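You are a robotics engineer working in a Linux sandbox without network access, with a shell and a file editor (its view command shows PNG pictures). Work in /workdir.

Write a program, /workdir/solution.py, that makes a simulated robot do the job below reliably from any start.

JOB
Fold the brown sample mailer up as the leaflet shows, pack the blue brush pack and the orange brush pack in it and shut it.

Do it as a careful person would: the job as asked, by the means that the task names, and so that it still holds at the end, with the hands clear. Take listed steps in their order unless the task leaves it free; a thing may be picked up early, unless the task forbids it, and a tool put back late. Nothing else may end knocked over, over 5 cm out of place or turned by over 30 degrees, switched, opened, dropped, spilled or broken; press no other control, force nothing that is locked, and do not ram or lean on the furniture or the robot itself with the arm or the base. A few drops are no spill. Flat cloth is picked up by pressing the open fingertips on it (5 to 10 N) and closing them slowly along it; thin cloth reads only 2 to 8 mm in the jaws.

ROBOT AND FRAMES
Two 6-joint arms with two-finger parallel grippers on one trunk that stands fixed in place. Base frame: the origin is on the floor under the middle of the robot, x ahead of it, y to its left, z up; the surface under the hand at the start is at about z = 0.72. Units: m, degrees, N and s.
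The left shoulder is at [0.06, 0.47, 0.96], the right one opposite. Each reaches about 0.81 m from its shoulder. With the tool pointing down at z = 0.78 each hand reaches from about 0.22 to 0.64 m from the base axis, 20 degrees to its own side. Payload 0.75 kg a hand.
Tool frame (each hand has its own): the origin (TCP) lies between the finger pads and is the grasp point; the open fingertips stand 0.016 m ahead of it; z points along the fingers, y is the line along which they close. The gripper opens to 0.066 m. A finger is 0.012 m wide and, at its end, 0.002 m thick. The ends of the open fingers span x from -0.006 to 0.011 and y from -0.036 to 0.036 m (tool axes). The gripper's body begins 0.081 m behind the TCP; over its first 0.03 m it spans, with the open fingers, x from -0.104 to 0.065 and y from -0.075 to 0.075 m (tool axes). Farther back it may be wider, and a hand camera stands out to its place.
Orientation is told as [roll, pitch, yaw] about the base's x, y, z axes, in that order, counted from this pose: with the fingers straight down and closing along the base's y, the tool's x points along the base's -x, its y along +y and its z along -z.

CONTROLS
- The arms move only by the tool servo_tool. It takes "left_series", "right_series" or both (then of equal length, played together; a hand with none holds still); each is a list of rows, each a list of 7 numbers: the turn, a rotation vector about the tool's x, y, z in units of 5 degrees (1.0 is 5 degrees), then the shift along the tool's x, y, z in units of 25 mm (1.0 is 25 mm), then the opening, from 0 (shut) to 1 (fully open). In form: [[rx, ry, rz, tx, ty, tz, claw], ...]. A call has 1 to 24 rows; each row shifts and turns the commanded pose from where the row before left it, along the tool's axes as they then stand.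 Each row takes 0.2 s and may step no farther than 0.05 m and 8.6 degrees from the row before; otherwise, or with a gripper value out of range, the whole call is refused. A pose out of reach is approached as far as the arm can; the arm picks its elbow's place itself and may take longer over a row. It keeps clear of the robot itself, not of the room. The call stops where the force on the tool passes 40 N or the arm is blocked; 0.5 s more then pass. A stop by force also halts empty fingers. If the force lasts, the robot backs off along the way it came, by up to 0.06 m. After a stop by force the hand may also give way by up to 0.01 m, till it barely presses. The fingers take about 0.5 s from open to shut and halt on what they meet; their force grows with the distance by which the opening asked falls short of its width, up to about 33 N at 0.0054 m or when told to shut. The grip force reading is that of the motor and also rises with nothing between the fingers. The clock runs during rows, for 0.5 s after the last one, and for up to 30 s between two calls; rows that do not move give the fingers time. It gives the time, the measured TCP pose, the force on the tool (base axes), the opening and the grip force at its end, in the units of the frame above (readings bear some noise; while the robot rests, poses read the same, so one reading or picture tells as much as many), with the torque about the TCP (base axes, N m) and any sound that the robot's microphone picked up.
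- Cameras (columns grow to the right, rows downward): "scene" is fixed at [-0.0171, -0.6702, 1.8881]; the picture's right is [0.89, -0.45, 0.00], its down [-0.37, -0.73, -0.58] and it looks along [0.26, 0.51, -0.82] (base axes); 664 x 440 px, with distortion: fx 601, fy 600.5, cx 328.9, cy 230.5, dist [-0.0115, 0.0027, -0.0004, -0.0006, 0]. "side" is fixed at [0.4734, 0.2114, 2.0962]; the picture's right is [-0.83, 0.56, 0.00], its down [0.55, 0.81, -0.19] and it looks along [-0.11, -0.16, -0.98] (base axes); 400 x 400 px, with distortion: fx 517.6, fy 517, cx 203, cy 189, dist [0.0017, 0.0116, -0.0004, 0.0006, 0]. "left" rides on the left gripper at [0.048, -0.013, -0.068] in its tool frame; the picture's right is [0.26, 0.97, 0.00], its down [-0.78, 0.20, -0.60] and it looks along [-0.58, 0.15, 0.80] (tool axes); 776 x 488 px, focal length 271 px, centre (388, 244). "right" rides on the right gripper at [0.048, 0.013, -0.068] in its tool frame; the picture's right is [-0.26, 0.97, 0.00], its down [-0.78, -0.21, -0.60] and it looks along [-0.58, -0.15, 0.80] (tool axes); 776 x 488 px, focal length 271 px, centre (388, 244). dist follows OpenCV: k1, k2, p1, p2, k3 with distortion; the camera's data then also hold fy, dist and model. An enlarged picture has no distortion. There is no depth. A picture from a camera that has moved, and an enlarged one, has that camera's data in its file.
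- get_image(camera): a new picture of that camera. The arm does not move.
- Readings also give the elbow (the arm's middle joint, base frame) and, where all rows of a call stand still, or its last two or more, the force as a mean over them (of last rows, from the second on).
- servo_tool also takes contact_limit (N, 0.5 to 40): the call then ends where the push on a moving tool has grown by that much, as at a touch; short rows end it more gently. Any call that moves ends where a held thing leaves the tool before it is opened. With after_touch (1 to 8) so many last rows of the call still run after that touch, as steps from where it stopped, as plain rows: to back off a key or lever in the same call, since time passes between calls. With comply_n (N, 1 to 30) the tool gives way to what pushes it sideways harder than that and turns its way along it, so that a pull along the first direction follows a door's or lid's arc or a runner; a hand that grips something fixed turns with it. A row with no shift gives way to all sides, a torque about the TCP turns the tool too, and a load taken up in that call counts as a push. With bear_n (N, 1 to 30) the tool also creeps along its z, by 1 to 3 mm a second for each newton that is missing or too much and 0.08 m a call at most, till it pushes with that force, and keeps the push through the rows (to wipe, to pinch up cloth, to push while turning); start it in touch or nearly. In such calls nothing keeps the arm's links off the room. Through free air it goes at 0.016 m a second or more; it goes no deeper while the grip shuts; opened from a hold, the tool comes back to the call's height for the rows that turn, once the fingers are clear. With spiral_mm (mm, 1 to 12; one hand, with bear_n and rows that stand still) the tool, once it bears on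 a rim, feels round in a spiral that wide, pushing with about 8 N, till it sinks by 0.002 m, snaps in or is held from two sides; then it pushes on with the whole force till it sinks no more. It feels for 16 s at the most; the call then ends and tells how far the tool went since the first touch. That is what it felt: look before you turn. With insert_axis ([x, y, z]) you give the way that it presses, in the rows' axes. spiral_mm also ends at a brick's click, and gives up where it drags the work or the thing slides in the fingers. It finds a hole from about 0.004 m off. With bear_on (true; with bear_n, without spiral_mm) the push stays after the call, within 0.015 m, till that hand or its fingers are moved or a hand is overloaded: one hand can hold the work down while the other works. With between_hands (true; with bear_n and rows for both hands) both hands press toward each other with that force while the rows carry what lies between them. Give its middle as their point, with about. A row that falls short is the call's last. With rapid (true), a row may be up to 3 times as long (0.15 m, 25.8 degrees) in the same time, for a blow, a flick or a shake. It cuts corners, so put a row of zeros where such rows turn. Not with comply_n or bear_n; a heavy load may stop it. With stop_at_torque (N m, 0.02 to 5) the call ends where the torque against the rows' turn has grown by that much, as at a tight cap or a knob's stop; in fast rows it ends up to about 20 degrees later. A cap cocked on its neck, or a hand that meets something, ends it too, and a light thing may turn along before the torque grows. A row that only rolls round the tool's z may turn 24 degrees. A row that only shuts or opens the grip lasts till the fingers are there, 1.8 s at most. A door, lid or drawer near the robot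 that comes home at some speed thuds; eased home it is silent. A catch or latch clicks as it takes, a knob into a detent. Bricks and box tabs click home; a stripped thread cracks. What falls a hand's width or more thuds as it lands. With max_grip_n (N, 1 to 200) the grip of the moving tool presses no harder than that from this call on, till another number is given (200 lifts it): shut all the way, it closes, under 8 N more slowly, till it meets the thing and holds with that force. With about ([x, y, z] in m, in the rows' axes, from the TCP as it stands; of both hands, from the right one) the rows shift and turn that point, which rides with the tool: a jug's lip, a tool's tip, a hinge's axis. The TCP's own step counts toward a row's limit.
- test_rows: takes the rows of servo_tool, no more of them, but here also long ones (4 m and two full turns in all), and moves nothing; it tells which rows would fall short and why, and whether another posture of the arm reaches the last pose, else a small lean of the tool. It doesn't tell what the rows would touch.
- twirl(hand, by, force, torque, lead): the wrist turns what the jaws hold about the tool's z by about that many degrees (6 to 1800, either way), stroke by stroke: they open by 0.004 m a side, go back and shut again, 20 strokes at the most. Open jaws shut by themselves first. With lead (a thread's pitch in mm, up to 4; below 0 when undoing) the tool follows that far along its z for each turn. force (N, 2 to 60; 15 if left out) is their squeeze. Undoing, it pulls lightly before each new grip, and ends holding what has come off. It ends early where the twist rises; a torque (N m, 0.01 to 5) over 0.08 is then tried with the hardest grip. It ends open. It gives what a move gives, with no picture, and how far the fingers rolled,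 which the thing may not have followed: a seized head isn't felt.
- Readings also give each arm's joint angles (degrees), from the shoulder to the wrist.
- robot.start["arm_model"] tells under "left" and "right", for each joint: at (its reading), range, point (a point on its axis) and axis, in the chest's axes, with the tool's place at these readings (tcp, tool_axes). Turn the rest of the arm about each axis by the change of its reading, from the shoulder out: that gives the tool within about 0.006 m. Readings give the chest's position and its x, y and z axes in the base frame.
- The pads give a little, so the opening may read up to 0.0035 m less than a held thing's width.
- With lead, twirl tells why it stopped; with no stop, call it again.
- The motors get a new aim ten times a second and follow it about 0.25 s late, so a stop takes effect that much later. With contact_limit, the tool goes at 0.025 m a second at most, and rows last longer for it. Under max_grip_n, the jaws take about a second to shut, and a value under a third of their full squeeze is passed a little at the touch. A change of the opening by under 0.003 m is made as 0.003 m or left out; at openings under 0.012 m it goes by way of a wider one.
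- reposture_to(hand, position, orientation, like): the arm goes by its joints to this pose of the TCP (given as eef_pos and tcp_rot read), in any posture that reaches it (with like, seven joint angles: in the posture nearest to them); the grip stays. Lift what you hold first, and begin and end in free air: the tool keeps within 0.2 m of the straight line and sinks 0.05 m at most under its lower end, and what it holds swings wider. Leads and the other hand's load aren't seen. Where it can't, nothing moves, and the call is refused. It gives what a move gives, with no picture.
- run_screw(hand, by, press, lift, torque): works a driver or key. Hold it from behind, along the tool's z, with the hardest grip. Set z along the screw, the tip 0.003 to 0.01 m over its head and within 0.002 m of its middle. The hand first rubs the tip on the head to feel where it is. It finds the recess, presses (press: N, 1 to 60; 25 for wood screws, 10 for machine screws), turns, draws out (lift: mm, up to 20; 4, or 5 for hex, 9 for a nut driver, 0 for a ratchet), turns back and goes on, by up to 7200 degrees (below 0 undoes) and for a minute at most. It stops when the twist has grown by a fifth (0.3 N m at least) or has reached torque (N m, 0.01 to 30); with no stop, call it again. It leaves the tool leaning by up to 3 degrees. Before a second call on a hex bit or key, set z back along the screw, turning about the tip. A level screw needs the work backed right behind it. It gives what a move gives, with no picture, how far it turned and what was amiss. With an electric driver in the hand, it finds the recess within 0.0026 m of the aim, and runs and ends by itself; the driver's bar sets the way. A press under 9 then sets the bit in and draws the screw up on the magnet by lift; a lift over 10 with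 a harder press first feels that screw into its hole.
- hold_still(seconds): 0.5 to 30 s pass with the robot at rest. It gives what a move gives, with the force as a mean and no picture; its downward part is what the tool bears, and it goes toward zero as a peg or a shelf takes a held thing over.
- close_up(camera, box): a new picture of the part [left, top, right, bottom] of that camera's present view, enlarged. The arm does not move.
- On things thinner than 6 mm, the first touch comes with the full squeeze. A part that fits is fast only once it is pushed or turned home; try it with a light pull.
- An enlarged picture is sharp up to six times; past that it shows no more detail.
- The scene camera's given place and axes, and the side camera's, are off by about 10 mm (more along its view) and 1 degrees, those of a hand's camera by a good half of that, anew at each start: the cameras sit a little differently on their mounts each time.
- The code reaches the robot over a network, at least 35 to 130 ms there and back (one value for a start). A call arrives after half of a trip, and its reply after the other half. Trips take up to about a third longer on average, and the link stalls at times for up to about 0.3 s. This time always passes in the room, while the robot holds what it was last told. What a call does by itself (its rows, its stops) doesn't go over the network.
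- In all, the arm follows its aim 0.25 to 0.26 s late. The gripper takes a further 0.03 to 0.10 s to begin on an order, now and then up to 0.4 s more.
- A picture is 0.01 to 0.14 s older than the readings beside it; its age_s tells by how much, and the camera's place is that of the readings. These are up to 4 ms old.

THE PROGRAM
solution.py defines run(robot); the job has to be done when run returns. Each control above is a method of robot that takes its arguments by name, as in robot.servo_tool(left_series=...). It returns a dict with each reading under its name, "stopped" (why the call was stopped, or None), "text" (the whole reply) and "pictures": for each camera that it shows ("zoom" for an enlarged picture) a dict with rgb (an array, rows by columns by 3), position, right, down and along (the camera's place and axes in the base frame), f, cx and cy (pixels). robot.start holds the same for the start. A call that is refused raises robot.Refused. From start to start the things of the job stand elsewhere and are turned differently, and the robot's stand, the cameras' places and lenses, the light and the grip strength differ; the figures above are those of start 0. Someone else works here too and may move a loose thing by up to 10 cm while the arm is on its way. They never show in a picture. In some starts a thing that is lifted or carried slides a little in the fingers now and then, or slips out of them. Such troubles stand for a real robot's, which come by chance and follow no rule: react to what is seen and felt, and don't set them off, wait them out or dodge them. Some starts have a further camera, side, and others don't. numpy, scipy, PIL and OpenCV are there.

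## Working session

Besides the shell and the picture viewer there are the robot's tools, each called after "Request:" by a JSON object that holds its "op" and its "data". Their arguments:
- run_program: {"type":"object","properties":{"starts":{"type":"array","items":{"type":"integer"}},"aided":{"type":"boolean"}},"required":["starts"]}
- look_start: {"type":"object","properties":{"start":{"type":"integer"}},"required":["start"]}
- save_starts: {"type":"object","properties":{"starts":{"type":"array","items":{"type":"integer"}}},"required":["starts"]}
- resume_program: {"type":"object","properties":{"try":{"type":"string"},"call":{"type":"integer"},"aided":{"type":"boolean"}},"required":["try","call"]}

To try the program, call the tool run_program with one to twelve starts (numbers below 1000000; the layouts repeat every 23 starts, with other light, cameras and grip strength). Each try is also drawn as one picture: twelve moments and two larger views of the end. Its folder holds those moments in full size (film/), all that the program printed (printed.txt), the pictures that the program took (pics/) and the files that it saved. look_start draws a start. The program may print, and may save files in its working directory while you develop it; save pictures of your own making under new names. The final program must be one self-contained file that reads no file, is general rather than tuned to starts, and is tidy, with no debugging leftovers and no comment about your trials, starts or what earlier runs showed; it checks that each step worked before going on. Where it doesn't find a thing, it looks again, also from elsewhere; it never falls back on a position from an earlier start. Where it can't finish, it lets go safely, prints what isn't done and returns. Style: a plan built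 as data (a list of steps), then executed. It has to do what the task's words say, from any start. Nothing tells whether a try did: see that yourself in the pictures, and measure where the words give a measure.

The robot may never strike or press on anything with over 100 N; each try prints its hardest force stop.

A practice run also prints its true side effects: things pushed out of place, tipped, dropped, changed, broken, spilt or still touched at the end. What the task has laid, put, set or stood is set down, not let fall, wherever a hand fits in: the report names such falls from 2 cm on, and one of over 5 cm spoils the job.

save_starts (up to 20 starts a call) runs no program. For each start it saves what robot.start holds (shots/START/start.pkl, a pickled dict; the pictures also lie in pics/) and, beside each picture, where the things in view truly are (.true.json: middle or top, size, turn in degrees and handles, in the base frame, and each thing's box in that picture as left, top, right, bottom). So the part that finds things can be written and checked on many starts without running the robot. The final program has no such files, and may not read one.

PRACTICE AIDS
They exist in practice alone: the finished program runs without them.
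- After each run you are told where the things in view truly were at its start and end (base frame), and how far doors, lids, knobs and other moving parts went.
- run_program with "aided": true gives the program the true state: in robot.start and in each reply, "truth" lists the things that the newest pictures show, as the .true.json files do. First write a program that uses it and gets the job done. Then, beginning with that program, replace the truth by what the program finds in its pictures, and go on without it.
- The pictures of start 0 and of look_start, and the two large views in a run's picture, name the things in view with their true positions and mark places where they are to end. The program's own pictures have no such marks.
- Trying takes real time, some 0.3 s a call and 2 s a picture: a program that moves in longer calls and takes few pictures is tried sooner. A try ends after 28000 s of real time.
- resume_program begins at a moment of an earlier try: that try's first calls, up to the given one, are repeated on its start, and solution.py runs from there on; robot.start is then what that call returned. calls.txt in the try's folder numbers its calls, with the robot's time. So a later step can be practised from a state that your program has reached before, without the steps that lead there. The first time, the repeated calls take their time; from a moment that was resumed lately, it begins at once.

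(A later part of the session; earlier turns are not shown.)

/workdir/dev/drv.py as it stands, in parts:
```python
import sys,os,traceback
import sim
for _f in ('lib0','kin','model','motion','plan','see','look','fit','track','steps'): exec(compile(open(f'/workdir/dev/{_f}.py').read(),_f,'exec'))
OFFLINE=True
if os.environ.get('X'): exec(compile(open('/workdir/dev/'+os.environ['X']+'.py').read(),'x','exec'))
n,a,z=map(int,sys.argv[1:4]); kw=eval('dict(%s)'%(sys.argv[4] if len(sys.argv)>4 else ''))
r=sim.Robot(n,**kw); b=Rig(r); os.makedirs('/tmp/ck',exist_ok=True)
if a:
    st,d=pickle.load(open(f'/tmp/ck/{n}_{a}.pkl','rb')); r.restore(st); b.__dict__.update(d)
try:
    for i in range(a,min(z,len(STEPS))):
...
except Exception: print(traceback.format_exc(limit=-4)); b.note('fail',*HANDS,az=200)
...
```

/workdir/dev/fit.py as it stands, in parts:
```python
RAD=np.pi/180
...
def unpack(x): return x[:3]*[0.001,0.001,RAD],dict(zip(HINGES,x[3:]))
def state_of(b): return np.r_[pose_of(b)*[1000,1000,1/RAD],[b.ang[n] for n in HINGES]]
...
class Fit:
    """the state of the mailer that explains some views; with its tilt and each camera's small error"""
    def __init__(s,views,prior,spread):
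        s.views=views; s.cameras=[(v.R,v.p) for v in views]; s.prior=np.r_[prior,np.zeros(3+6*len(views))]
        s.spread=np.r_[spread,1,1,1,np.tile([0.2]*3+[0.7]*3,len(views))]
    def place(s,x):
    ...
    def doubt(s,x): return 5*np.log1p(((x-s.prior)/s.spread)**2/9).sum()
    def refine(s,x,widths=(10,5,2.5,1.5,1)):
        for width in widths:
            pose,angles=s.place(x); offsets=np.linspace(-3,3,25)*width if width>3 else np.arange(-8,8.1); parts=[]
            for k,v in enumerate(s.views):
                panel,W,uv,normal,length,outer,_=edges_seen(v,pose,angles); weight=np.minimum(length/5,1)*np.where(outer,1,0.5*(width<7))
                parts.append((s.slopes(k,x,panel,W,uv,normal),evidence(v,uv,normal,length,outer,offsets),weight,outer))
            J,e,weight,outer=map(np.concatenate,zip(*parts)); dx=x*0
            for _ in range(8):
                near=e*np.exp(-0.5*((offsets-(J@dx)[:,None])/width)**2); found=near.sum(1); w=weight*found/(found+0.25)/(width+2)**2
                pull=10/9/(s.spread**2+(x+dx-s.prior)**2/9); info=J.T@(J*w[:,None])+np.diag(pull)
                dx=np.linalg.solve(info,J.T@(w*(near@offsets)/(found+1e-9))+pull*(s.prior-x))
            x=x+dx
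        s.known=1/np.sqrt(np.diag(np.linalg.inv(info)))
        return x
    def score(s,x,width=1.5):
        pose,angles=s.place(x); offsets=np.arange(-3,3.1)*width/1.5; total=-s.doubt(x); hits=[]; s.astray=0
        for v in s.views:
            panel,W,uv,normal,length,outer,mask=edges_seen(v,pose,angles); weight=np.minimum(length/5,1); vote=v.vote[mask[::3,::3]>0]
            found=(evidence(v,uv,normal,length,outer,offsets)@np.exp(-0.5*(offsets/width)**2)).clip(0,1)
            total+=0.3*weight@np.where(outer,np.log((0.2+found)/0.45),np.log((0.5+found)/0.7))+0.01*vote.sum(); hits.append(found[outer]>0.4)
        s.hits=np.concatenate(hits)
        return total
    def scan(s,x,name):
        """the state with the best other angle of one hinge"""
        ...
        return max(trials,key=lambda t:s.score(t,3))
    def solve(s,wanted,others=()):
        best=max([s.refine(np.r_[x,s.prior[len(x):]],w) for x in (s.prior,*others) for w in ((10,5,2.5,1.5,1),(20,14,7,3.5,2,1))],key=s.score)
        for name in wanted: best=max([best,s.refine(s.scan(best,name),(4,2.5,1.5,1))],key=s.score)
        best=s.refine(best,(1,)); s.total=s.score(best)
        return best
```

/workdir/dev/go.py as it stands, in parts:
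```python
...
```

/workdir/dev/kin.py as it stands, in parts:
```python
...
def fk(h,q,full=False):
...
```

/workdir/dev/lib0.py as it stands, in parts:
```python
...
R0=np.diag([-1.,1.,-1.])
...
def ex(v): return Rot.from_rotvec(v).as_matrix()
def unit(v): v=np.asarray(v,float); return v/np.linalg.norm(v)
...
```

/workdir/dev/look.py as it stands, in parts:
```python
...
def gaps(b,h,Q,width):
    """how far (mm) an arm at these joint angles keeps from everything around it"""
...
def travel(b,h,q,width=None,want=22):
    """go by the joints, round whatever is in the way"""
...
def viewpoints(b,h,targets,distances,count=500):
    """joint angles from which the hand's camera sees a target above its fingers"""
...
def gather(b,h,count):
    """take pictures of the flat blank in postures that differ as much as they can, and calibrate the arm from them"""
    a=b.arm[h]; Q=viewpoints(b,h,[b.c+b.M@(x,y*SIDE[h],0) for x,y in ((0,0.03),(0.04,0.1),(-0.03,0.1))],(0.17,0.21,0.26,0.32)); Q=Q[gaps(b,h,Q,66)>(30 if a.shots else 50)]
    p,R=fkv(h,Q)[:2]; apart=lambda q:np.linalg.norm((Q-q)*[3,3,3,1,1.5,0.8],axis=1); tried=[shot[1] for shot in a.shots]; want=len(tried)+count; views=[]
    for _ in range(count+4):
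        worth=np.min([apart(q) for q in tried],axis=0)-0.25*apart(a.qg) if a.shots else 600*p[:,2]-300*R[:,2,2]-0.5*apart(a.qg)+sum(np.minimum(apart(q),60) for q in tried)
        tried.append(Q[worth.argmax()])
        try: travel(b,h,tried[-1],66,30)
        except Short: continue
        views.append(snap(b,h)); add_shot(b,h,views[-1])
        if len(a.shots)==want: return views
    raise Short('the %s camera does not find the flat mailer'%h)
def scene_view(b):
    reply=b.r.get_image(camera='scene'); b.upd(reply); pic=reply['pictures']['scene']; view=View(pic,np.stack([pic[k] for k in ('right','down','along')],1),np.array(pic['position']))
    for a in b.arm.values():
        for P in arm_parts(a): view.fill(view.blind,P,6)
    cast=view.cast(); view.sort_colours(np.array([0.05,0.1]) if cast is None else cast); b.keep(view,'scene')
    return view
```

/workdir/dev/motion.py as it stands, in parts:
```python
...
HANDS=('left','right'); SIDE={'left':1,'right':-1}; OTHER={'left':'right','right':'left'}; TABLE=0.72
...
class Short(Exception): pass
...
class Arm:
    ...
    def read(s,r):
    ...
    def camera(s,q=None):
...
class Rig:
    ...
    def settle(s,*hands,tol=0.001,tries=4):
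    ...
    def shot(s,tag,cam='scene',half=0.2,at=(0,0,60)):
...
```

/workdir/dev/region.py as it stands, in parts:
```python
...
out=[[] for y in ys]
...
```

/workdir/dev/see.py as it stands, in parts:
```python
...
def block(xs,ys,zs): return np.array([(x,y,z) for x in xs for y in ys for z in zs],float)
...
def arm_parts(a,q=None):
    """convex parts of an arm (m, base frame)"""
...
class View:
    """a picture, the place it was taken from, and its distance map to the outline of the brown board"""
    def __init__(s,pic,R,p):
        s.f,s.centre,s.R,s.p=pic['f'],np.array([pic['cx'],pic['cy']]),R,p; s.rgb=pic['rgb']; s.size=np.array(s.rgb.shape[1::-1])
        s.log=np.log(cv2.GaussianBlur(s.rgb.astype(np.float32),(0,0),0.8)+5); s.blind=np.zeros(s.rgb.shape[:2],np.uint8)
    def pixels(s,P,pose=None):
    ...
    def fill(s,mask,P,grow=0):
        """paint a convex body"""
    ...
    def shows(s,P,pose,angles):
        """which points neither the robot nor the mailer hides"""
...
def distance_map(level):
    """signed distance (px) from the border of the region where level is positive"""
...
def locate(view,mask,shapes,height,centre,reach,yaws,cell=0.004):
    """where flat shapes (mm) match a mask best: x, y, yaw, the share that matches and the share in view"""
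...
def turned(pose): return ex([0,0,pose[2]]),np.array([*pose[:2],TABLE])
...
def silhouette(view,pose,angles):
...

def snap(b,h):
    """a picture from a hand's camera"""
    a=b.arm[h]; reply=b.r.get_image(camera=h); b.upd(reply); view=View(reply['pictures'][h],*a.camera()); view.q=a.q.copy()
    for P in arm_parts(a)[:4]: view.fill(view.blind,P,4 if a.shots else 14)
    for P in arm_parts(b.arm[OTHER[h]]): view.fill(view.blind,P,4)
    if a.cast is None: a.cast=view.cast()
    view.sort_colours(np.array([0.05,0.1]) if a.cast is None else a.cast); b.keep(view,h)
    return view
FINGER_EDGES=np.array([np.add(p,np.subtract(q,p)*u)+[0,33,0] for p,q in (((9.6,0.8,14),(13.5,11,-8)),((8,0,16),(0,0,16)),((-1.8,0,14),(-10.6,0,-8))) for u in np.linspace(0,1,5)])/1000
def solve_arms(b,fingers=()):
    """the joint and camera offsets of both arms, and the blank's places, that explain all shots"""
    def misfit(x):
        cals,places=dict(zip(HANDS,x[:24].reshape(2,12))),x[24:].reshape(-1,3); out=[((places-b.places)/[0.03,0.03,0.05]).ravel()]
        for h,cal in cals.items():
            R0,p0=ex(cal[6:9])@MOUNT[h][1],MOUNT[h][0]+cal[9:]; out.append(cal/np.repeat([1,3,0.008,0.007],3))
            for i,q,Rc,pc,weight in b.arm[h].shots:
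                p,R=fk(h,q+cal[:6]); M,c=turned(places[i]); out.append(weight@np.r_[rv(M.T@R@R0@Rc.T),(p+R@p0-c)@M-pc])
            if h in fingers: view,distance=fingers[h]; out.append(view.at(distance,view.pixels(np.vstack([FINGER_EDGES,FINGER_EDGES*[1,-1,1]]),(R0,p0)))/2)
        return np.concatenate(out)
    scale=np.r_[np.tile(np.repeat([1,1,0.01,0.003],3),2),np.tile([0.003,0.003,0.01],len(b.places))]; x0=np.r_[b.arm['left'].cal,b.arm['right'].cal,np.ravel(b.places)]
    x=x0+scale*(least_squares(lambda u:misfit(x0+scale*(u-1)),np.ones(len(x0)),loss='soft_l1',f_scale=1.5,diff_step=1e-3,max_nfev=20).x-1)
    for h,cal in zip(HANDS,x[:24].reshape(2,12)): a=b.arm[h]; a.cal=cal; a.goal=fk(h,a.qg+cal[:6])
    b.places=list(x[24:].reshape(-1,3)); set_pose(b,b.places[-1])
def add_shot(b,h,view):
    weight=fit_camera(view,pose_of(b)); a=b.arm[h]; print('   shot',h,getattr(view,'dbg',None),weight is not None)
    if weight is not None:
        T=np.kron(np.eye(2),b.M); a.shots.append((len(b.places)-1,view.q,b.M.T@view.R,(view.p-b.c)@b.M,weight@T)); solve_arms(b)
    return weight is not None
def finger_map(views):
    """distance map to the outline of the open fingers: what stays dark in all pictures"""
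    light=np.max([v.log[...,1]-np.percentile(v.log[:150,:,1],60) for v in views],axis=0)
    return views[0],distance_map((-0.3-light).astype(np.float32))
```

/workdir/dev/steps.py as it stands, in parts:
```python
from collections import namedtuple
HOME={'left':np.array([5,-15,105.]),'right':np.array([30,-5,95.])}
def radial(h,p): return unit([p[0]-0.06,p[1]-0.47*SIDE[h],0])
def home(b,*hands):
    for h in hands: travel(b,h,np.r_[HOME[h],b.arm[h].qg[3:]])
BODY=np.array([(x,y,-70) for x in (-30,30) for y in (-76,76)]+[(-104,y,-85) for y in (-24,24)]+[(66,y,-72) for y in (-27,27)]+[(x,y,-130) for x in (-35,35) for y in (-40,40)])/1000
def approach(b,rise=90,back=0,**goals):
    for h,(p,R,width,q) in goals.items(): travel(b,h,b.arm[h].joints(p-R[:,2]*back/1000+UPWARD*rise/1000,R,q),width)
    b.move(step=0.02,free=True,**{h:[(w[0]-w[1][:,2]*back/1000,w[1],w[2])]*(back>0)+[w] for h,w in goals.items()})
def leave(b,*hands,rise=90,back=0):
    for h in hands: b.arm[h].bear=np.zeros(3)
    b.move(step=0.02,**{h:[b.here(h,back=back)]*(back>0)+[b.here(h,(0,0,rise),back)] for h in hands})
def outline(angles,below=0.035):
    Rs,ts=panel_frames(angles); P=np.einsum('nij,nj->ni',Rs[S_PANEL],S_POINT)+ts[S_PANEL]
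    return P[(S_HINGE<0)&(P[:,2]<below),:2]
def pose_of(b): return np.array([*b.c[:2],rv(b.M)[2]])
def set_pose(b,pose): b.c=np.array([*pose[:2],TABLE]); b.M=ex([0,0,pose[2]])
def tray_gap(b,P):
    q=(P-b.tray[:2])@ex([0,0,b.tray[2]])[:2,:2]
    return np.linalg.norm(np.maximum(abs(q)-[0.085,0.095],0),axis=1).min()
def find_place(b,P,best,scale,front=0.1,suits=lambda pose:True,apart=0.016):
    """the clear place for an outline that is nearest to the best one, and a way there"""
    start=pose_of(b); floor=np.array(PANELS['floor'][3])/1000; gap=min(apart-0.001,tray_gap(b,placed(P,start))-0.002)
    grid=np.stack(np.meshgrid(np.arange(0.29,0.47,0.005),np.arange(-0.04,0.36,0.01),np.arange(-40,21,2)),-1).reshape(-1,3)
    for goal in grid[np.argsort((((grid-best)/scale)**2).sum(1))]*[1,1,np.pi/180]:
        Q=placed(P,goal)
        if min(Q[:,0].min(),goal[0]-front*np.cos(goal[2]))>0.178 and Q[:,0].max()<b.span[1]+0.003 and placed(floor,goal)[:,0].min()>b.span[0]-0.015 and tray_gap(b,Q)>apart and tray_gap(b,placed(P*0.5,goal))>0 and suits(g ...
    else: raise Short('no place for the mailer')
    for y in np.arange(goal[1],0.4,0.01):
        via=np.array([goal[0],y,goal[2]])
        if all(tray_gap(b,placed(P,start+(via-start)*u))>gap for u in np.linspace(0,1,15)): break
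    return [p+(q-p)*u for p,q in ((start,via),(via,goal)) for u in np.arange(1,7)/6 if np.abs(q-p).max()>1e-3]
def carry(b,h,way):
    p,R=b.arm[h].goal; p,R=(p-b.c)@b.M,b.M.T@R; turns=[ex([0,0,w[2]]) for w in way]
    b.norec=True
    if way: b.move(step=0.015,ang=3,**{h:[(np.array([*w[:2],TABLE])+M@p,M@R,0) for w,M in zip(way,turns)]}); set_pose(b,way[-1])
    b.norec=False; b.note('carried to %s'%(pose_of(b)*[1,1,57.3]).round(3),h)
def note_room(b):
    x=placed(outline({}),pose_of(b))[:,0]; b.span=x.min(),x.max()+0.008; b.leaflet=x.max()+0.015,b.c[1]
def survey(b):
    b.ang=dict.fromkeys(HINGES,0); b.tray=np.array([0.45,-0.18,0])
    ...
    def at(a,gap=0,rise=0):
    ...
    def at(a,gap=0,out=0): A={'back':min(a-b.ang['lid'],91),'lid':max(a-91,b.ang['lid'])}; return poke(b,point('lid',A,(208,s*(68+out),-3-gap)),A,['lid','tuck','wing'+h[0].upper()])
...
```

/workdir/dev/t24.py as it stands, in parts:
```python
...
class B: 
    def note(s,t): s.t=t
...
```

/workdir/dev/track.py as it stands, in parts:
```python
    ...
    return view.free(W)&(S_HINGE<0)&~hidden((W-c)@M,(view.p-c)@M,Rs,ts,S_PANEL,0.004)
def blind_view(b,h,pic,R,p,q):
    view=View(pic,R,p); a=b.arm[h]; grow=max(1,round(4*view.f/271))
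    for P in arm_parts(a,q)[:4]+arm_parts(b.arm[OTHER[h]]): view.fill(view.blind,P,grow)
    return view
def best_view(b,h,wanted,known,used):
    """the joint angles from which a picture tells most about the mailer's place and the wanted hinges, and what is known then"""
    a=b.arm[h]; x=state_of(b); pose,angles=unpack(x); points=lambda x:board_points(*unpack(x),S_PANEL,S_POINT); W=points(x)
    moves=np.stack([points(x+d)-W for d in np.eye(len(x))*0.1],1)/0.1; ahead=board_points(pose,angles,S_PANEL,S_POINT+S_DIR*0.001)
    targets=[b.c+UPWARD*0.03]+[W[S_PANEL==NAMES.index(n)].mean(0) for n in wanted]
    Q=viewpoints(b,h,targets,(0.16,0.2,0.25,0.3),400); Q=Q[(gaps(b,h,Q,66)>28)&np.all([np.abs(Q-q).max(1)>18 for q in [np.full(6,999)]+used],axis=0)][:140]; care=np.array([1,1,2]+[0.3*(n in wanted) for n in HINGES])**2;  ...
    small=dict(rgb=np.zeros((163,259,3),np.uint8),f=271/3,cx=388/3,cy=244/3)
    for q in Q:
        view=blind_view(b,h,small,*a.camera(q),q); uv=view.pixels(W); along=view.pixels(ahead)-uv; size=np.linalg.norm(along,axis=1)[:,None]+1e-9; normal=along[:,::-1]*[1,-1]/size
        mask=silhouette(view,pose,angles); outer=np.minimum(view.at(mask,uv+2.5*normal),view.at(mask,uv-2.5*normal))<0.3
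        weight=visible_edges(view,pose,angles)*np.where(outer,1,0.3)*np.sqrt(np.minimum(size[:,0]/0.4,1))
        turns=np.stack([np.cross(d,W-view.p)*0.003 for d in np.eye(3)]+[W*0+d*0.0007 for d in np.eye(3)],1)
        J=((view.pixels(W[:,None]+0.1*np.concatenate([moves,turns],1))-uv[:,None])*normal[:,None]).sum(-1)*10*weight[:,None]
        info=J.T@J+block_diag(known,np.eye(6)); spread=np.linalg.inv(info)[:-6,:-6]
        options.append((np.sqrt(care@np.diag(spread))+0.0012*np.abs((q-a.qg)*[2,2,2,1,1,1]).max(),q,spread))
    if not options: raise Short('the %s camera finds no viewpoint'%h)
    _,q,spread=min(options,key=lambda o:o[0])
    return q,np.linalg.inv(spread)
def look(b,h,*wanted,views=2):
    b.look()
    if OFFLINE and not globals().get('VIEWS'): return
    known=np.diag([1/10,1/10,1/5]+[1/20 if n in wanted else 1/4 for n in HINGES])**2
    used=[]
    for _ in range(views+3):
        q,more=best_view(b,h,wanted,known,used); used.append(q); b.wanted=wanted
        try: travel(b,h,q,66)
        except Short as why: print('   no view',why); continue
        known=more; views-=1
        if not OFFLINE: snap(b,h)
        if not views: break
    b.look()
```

```bash
cd /workdir/dev && cat > ed.py <<'E'
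import re
def edit(f,*pairs):
    s=open(f).read()
    for a,b in pairs:
        assert s.count(a)==1,(f,a,s.count(a)); s=s.replace(a,b)
    open(f,'w').write(s)
def cut(f,start,end,new=''):
    s=open(f).read(); i=s.index(start); k=s.index(end,i) if end else len(s); open(f,'w').write(s[:i]+new+s[k:])
E
python3 - <<'E'
from ed import *
s=open('see.py').read(); i=s.index('def snap'); open('see.py','w').write(s[:i]); t=open('look.py').read(); open('look.py','w').write(s[i:]+t)
cut('look.py','FINGER_EDGES=','def solve_arms'); cut('look.py','def finger_map','def fkv'); cut('look.py','def scene_view',None)
edit('look.py',("def solve_arms(b,fingers=()):","def solve_arms(b):"),("""            if h in fingers: view,distance=fingers[h]; out.append(view.at(distance,view.pixels(np.vstack([FINGER_EDGES,FINGER_EDGES*[1,-1,1]]),(R0,p0)))/2)
""",""),
("and the blank's places, that","and the blank's place, that"),
("cals,places=dict(zip(HANDS,x[:24].reshape(2,12))),x[24:].reshape(-1,3); out=[((places-b.places)/[0.03,0.03,0.05]).ravel()]","cals=dict(zip(HANDS,x[:24].reshape(2,12))); M,c=turned(x[24:]); out=[(x[24:]-pose_of(b))/[0.03,0.03,0.05]]"),
("for i,q,Rc,pc,weight in b.arm[h].shots:\n                p,R=fk(h,q+cal[:6]); M,c=turned(places[i]); out","for q,Rc,pc,weight in b.arm[h].shots:\n                p,R=fk(h,q+cal[:6]); out"),
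("np.tile([0.003,0.003,0.01],len(b.places))]; x0=np.r_[b.arm['left'].cal,b.arm['right'].cal,np.ravel(b.places)]","0.003,0.003,0.01]; x0=np.r_[b.arm['left'].cal,b.arm['right'].cal,pose_of(b)]"),
("    b.places=list(x[24:].reshape(-1,3)); set_pose(b,b.places[-1])\n","""    set_pose(b,x[24:])
def shots_apart(b):
    \"\"\"how far (mm) the shots disagree about the blank's place\"\"\"
    corners=block((-0.1,0.1),(-0.1,0.1),(0,)); errors=[]
    for a in b.arm.values():
        for q,Rc,pc,_ in a.shots: R,p=a.camera(q); errors.append(np.linalg.norm((corners-pc)@Rc@R.T+p-b.c-corners@b.M.T,axis=1).mean()*1000)
    b.note('shots %s'%np.round(errors,1))
    return max(errors)
"""),
("a.shots.append((len(b.places)-1,view.q,","a.shots.append((view.q,"),("tried=[shot[1] for","tried=[shot[0] for"),
("; want=len(tried)+count; views=[]","; want=len(tried)+count"),("views.append(snap(b,h)); add_shot(b,h,views[-1])","add_shot(b,h,snap(b,h))"),("return views","return"),
("; print('   shot',h,getattr(view,'dbg',None),weight is not None)","; b.note('   shot %s %s'%(h,getattr(view,'dbg',None)))"),("; solve_arms(b)\n    return weight is not None","; solve_arms(b)"))
s=open('fit.py').read(); i=s.index("    def solve(s"); s=s[:i]+'''    def settle(s,x,hinges):
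        """try other angles of these hinges, one by one"""
        for name in hinges: x=max([x,s.refine(s.scan(x,name),(4,2.5,1.5,1))],key=s.score)
        x=s.refine(x,(1,)); s.score(x); s.good=len(s.hits)>40 and s.hits.mean()>0.65
        return x
    def solve(s,hinges,*others):
        """the best state near the expected one, or near others"""
        starts=[np.r_[x,s.prior[len(x):]] for x in (s.prior,*others)]
        return s.settle(max([s.refine(x,w) for x in starts for w in ((10,5,2.5,1.5,1),(20,14,7,3.5,2,1))],key=s.score),hinges)
    def search(s,hinges,*others):
        """the best state anywhere around the expected place"""
        def covers(x): pose,angles=unpack(x); return sum(v.vote[silhouette(v,pose,angles)[::3,::3]>0].sum() for v in s.views)
        s.place(s.prior); steps=np.arange(-120,121,20); shifts=np.pad(block(steps,steps,np.arange(-36,37,12)),((0,0),(0,16)))
        found=sorted(s.prior[:19]+shifts,key=covers)[-5:]
        return s.solve(hinges,*found,*[np.r_[found[-1][:3],x[3:]] for x in others])
'''
s=s.replace("        s.known=1/np.sqrt(np.diag(np.linalg.inv(info)))\n","        s.vague=np.linalg.inv(info)[:19,:19]\n").replace("; s.astray=0","")
s=s.replace("""    def refine(s,x,widths=(10,5,2.5,1.5,1)):
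""","""    def refine(s,x,widths):
        \"\"\"draw the edges to the nearest ones in the pictures, looking ever more narrowly (px)\"\"\"
""").replace("""    def score(s,x,width=1.5):
""","""    def score(s,x,width=1.5):
        \"\"\"how well a state agrees with the pictures and with what was expected\"\"\"
""").replace("s.cameras=[(v.R,v.p) for v in views]","s.cameras=[v.read for v in views]")
open('fit.py','w').write(s)
edit('see.py',("s.rgb=pic['rgb'];","s.read=R,p; s.rgb=pic['rgb'];"))
cut('track.py','def look(',None)
edit('track.py',("def blind_view(b,h,pic,R,p,q):\n    view=View(pic,R,p); a=b.arm[h]; grow=max(1,round(4*view.f/271))\n    for P in arm_parts(a,q)[:4]+arm_parts(b.arm[OTHER[h]]): view.fill(view.blind,P,grow)",
"def preview(b,h,q):\n    \"\"\"a small empty view from these joint angles, with what the robot would hide\"\"\"\n    a=b.arm[h]; view=View(dict(rgb=np.zeros((163,259,3),np.uint8),f=271/3,cx=388/3,cy=244/3),*a.camera(q))\n    for P in arm_parts(a,q)[:4]+arm_parts(b.arm[OTHER[h]]): view.fill(view.blind,P,1)"),
("    small=dict(rgb=np.zeros((163,259,3),np.uint8),f=271/3,cx=388/3,cy=244/3)\n",""),("blind_view(b,h,small,*a.camera(q),q)","preview(b,h,q)"),
(", and what is known then",""),("options.append((np.sqrt(care@np.diag(spread))+0.0012*np.abs((q-a.qg)*[2,2,2,1,1,1]).max(),q,spread))","options.append(np.sqrt(care@np.diag(spread))+0.0012*np.abs((q-a.qg)*[2,2,2,1,1,1]).max())"),
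("    _,q,spread=min(options,key=lambda o:o[0])\n    return q,np.linalg.inv(spread)","    return Q[np.argmin(options)]"))
open('track.py','a').write('''def gaze(b,h,P,distances,earlier=()):
    """take a picture from where the hand's camera looks down on most of these points, away from earlier views"""
    a=b.arm[h]; Q=viewpoints(b,h,[P.mean(0)],distances,600); Q=Q[gaps(b,h,Q,66)>(30 if a.shots else 50)][:200]; worth=[]
    for q in Q:
        view=preview(b,h,q); apart=min([np.linalg.norm(view.p-v.p) for v in earlier]+[0.15])
        worth.append(100*view.shows(P,pose_of(b),b.ang).mean()+40*unit(view.p-P.mean(0))[2]+200*apart-0.04*np.abs((q-a.qg)*[2,2,2,1,1,1]).max())
    for q in Q[np.argsort(worth)[::-1][:4]]:
        try: travel(b,h,q,66)
        except Short: continue
        return snap(b,h)
    raise Short('the %s camera finds no viewpoint'%h)
def patch(centre,half,height=TABLE):
    """a grid of points round a place"""
    return block(*[c+np.linspace(-r,r,7) for c,r in zip(centre,half)],[height])
def latched_hinges(b): return [k+h[0].upper() for h in b.latched for k in ('outer','top','inner','fear','bear')]+['front','back']*bool(b.latched)
def spreads(b,wanted=()):
    """how far the state may lie from the expected one"""
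    loose=dict(back=7,front=4,bearL=5,bearR=5)
    return np.r_[6,6,3,[1 if n in latched_hinges(b) else 10 if n in wanted else loose.get(n,3) for n in HINGES]]
def look(b,h,*wanted,views=1):
    """take pictures till the mailer's place and the wanted hinges are known"""
    prior,spread=state_of(b),spreads(b,wanted); known=np.diag(1/spread**2); seen,used=[],[]; b.wanted=wanted
    free=sorted((n for n in HINGES if n not in latched_hinges(b)),key=lambda n:n not in wanted); before=np.r_[prior[:3],b.seen[3:]]; found=False
    limits=np.r_[1.5,1.5,0.8,[2.2 if n in wanted and n in free and not n.startswith(('top','inner','lid')) else 99 for n in HINGES]]
    for _ in range(views+3):
        used.append(best_view(b,h,wanted,known,used))
        try: travel(b,h,used[-1],66)
        except Short: continue
        seen.append(snap(b,h)); fit=Fit(seen,prior,spread); x=fit.solve(free,before,*[b.seen]*found)
        if not fit.good:
            seen.append(gaze(b,h,patch(b.c,(0.18,0.22),TABLE+0.04),(0.4,0.46,0.52),seen)); spread[:3]=60,60,20
            fit=Fit(seen,prior,spread); x=fit.search(free,before)
        b.verdict(fit,x,wanted)
        if not fit.good: continue
        pose,b.ang=unpack(x); set_pose(b,pose); b.seen=x[:19]; known=np.linalg.inv(fit.vague); found=True
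        if len(seen)>=views and (np.diag(fit.vague)<limits**2).all(): break
    if not found: raise Short('the mailer is not to be seen')
def glance(b,h):
    """make sure, from where the hand is, that the mailer is still in its place"""
    b.wanted=('glance',); prior=state_of(b); fit=Fit([snap(b,h)],prior,spreads(b)); x=fit.solve(()); b.verdict(fit,x,())
    if len(fit.hits)>40 and (fit.hits.mean()<0.5 or (abs(x[:3]-prior[:3])>[6,8,4]).any()): raise Short('the mailer has been moved')
''')
open('packs.py','w').write('''from collections import namedtuple
FLAT,ON_EDGE=np.array([19,67.5,9]),np.array([9,67.5,19])
Pack=namedtuple('Pack','centre axes half')
def pack_corners(pack): return pack.centre+block(*[(-r,r) for r in pack.half])@pack.axes.T/1000
def pack_outline(view,name):
    """the convex outline (px) of the largest patch of a pack's colour on the table, or None"""
    colour=view.colour[name]; count,labels=cv2.connectedComponents(cv2.dilate(colour,np.ones((7,7)))); best=(0.0006,None)
    for i in range(1,count):
        uv=np.argwhere((labels==i)&(colour>0))[:,::-1].astype(np.int32)
        if len(uv)<60: continue
        hull=cv2.convexHull(uv)[:,0]; P=view.ground(hull,TABLE+0.018)[:,:2]; area=cv2.contourArea(P.astype(np.float32)); x,y=P.mean(0)
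        if best[0]<area<0.02 and 0.17<x<0.75 and -0.48<y<0.42: best=area,hull
    return best[1]
def rim_of(pack,eye):
    """points (mm, the pack's own axes) on the edges of a pack's outline as seen from an eye"""
    e=(eye-pack.centre)@pack.axes*1000; P=[]
    for k in range(3):
        i,j=(k+1)%3,(k+2)%3
        for si,sj in ((1,1),(1,-1),(-1,1),(-1,-1)):
            if (si*e[i]>pack.half[i])!=(sj*e[j]>pack.half[j]):
                u=np.arange(2.5-pack.half[k],pack.half[k]-2,4); P.append(np.roll(np.c_[u,0*u+si*pack.half[i],0*u+sj*pack.half[j]],k,axis=1))
    return np.vstack(P)
def fit_pack(b,views,name):
    """the place of a pack that fits its outlines in these views, or None"""
    outlines=[(v,o) for v in views for o in [pack_outline(v,name)] if o is not None]; maps=[]; best=(0,None)
    if not outlines: return None
    for v,o in outlines: maps.append(distance_map(cv2.fillConvexPoly(np.full(v.blind.shape,-1,np.float32),o,1)))
    ground=max((v.ground(o,TABLE+0.018)[:,:2].astype(np.float32) for v,o in outlines),key=cv2.contourArea); middle,size,turn=cv2.minAreaRect(ground)
    for half,roll in ((FLAT,0),(ON_EDGE,0),(FLAT,30),(FLAT,-30)):
        rest=np.array([*middle,TABLE+0.003+half[2]/1000]); flat=ex([0,0,np.radians(turn+90*(size[0]>size[1]))]); x=np.array([0,0,abs(roll)/4,0,roll,0.])
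        pose=lambda x:Pack(rest+x[:3]/1000,flat@ex(x[3:]*RAD),half)
        for scale in (8,3,1):
            pack=pose(x); rims=[rim_of(pack,v.p) for v,_ in outlines]; at=lambda pack,P:pack.centre+P@pack.axes.T/1000
            rims=[P[v.shows(at(pack,P),pose_of(b),b.ang)] for (v,_),P in zip(outlines,rims)]
            misfit=lambda x:np.concatenate([v.at(m,v.pixels(at(pose(x),P)),20) for (v,_),m,P in zip(outlines,maps,rims)])
            if sum(map(len,rims))<15: break
            x=least_squares(lambda u:np.r_[misfit(u-100),(u-100)/[20,20,1,1,1,20]],x+100,loss='cauchy',f_scale=scale,diff_step=1e-3,max_nfev=25).x-100
        else:
            r=misfit(x); worth=np.exp(-r**2/8).mean()-0.002*(abs(x[3:5]).max()+20*(half is ON_EDGE))
            if worth>best[0]: best=worth,pose(x)
    b.note('   %s fit %.2f'%(name,best[0]))
    return best[1] if best[0]>0.45 else None
def locate_pack(b,h,name,near):
    """look for a pack near a place, then all over the table, and from two sides once it is seen"""
    places=[(near,(0.12,0.12)),((0.42,-0.2),(0.2,0.25)),(b.c,(0.05,0.08)),((0.42,0.1),(0.2,0.25))]; seen=[]; b.wanted=(name,)
    for centre,half in places:
        seen.append(gaze(b,h,patch(centre,half,TABLE+0.02),np.array([0.2,0.26,0.32])+half[1]*0.7,seen)); pack=fit_pack(b,seen[-1:],name)
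        if pack:
            views=seen[-1:]+[gaze(b,h,pack.centre+(pack_corners(pack)-pack.centre)*1.15,(0.18,0.22,0.26),seen[-1:])]; pack=fit_pack(b,views,name)
            if pack: return pack
    raise Short('the %s is not to be seen'%name)
def tray_in(view):
    """the best place for the black tray in a view, the share that matches and the share in view"""
    P=block(np.arange(0.3,0.62,0.01),np.arange(-0.35,0.05,0.01),[TABLE]); table=np.percentile(view.at(view.shade,view.pixels(P[view.free(P)])),70)
    packs=cv2.dilate(sum(view.colour.values()),np.ones((9,9))); mask=np.where(packs>0,1.3,view.shade<table-0.4)
    return locate(view,mask,[np.array([(-85,-95),(85,-95),(85,95),(-85,95)])],TABLE+0.006,(0.47,-0.2),0.2,np.radians(np.arange(-90,90,3)))
def locate_tray(b):
    """find the black tray with the right hand's camera"""
    seen=[]; b.wanted=('tray',)
    for _ in range(4):
        seen.append(gaze(b,'right',patch(b.tray,(0.16,0.18)),(0.38,0.44,0.5),seen)); pose,match,share=tray_in(seen[-1]); b.note('   tray %s %.2f %.2f'%(pose,match,share))
        if match>0.7:
            b.tray=pose
            if share>0.75: return
    raise Short('the tray is not to be seen')
''')
edit('steps.py',("from collections import namedtuple\n",""))
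for f in ('data.py','drv.py','go.py'): edit(f,("'track','steps'","'track','packs','steps'"))
E
python3 t24.py
```

```text
23 400  | b 0.99 [ 3.  7. 12.] yaw 0.4 tilt 0/0 19 | o 0.97 [-2.  2.  5.] yaw 1.2 tilt 2/0 19 | tray [1. 1.] -1 1.21 0.68 0.2s
23 414  | b  none | o  none 0.0s
23 421  | b 0.96 [ 0. -1.  3.] yaw -0.0 tilt 10/0 19 | o  none | tray [-95. 297.] -70 0.46 0.52 0.1s
23 432  | b 0.95 [  8.   4. -17.] yaw 0.9 tilt 9/0 19 | o  none 0.1s
23 439  | b  none | o 0.96 [ 0. -2.  4.] yaw -0.1 tilt 7/0 19 | tray [1. 1.] -1 1.14 0.55 0.1s
23 450  | b 0.79 [-4. -5.  9.] yaw -6.3 tilt 11/0 9 | o 0.95 [1. 5. 0.] yaw -0.3 tilt 4/0 19 0.2s
25 434  | b 0.87 [ 1. -6. 11.] yaw 1.2 tilt 9/0 19 | o 0.97 [-4. -0. 18.] yaw -0.2 tilt 2/0 19 | tray [ 1. -4.] -2 1.18 0.75 0.2s
25 446  | b 0.95 [  6.  -3. -13.] yaw 0.2 tilt 5/0 19 | o 0.82 [  16. -323.   -1.] yaw -69.1 tilt 21/0 19 0.2s
25 454  | b 0.95 [  22. -598.   -0.] yaw -3.4 tilt 15/0 19 | o 0.92 [ 0. -3.  5.] yaw -0.2 tilt 15/0 19 | tray [ 1. -4.] 1 1.11 0.69 0.2s
25 466  | b 0.78 [-1.  1. 10.] yaw -9.5 tilt 19/0 9 | o 0.75 [-2. 13.  1.] yaw -0.0 tilt 7/28 19 0.2s
27 395  | b 0.91 [-5.  1. 13.] yaw 0.6 tilt 18/0 19 | o 0.93 [-10.  -1.  18.] yaw 2.6 tilt 6/0 19 | tray [-2. -5.] 0 1.22 0.82 0.2s
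27 407  | b 0.98 [  8.  19. -20.] yaw 0.6 tilt 1/0 19 | o  none 0.1s
27 414  | b  none | o 0.92 [-5. -0. 13.] yaw 0.6 tilt 16/0 19 | tray [-2. -1.] 0 1.07 0.92 0.1s
27 426  | b 0.73 [ 25.  31. -46.] yaw 1.5 tilt 12/0 9 | o 0.84 [-4.  1.  1.] yaw -0.4 tilt 35/36 19 0.2s
31 442  | b 0.93 [ 3. -0.  6.] yaw 0.2 tilt 13/0 19 | o 0.93 [ 5. -1.  9.] yaw 1.2 tilt 6/0 19 | tray [6. 4.] -1 1.20 0.89 0.2s
31 453  | b 0.93 [ 4.  4. -7.] yaw 0.3 tilt 11/0 19 | o  none 0.1s
31 460  | b 0.70 [ 131. -561.   -0.] yaw 33.4 tilt 27/0 19 | o 0.94 [ 1.  1. 10.] yaw -0.5 tilt 9/0 19 | tray [2. 8.] 2 1.07 0.92 0.2s
31 471  | b 0.98 [  7.  -6. -16.] yaw 0.6 tilt 0/0 19 | o 0.97 [ 0.  3. 20.] yaw -0.1 tilt 1/0 19 0.2s
34 412  | b 0.89 [-1. -4.  6.] yaw 0.3 tilt 1/0 19 | o 0.94 [-1. -5.  5.] yaw 0.7 tilt 13/0 19 | tray [2. 1.] 0 1.23 0.93 0.2s
34 423  | b 0.97 [ 5. -4. -7.] yaw -0.4 tilt 0/0 19 | o 0.90 [   7. -372.    9.] yaw 77.5 tilt 18/0 9 0.2s
34 431  | b 0.00 none | o 0.91 [ 1. -3. 10.] yaw 2.1 tilt 6/0 19 | tray [2. 1.] 0 1.09 0.83 0.1s
34 443  | b 0.96 [ 5. 13. -7.] yaw -1.3 tilt 3/0 19 | o 0.98 [2. 4. 1.] yaw 0.9 tilt 2/0 19 0.2s
45 454  | b 0.98 [-4. -4. 10.] yaw 0.0 tilt 0/0 19 | o 0.93 [ 3. -1.  6.] yaw 0.1 tilt 16/0 19 | tray [0. 2.] 0 1.24 0.74 0.2s
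45 466  | b 0.94 [  8.   9. -12.] yaw 0.4 tilt 13/0 19 | o  none 0.1s
45 474  | b  none | o 0.93 [ 4. -2.  4.] yaw 0.1 tilt 14/0 19 | tray [0. 2.] 0 1.10 0.66 0.1s
45 486  | b 0.78 [-2. -6. 10.] yaw -5.8 tilt 13/0 9 | o 0.94 [2. 3. 0.] yaw 0.3 tilt 3/0 19 0.2s
```

```bash
cd /workdir/dev && wc -l lib0.py kin.py model.py motion.py plan.py see.py look.py fit.py track.py packs.py steps.py rem.py off.py go.py && cat lib0.py kin.py model.py
```

```text
   53 lib0.py
   25 kin.py
   66 model.py
  166 motion.py
   83 plan.py
  109 see.py
   81 look.py
   87 fit.py
   66 track.py
   65 packs.py
  322 steps.py
   28 rem.py
    7 go.py
 1158 totalwc: off.py: No such file or directory
```

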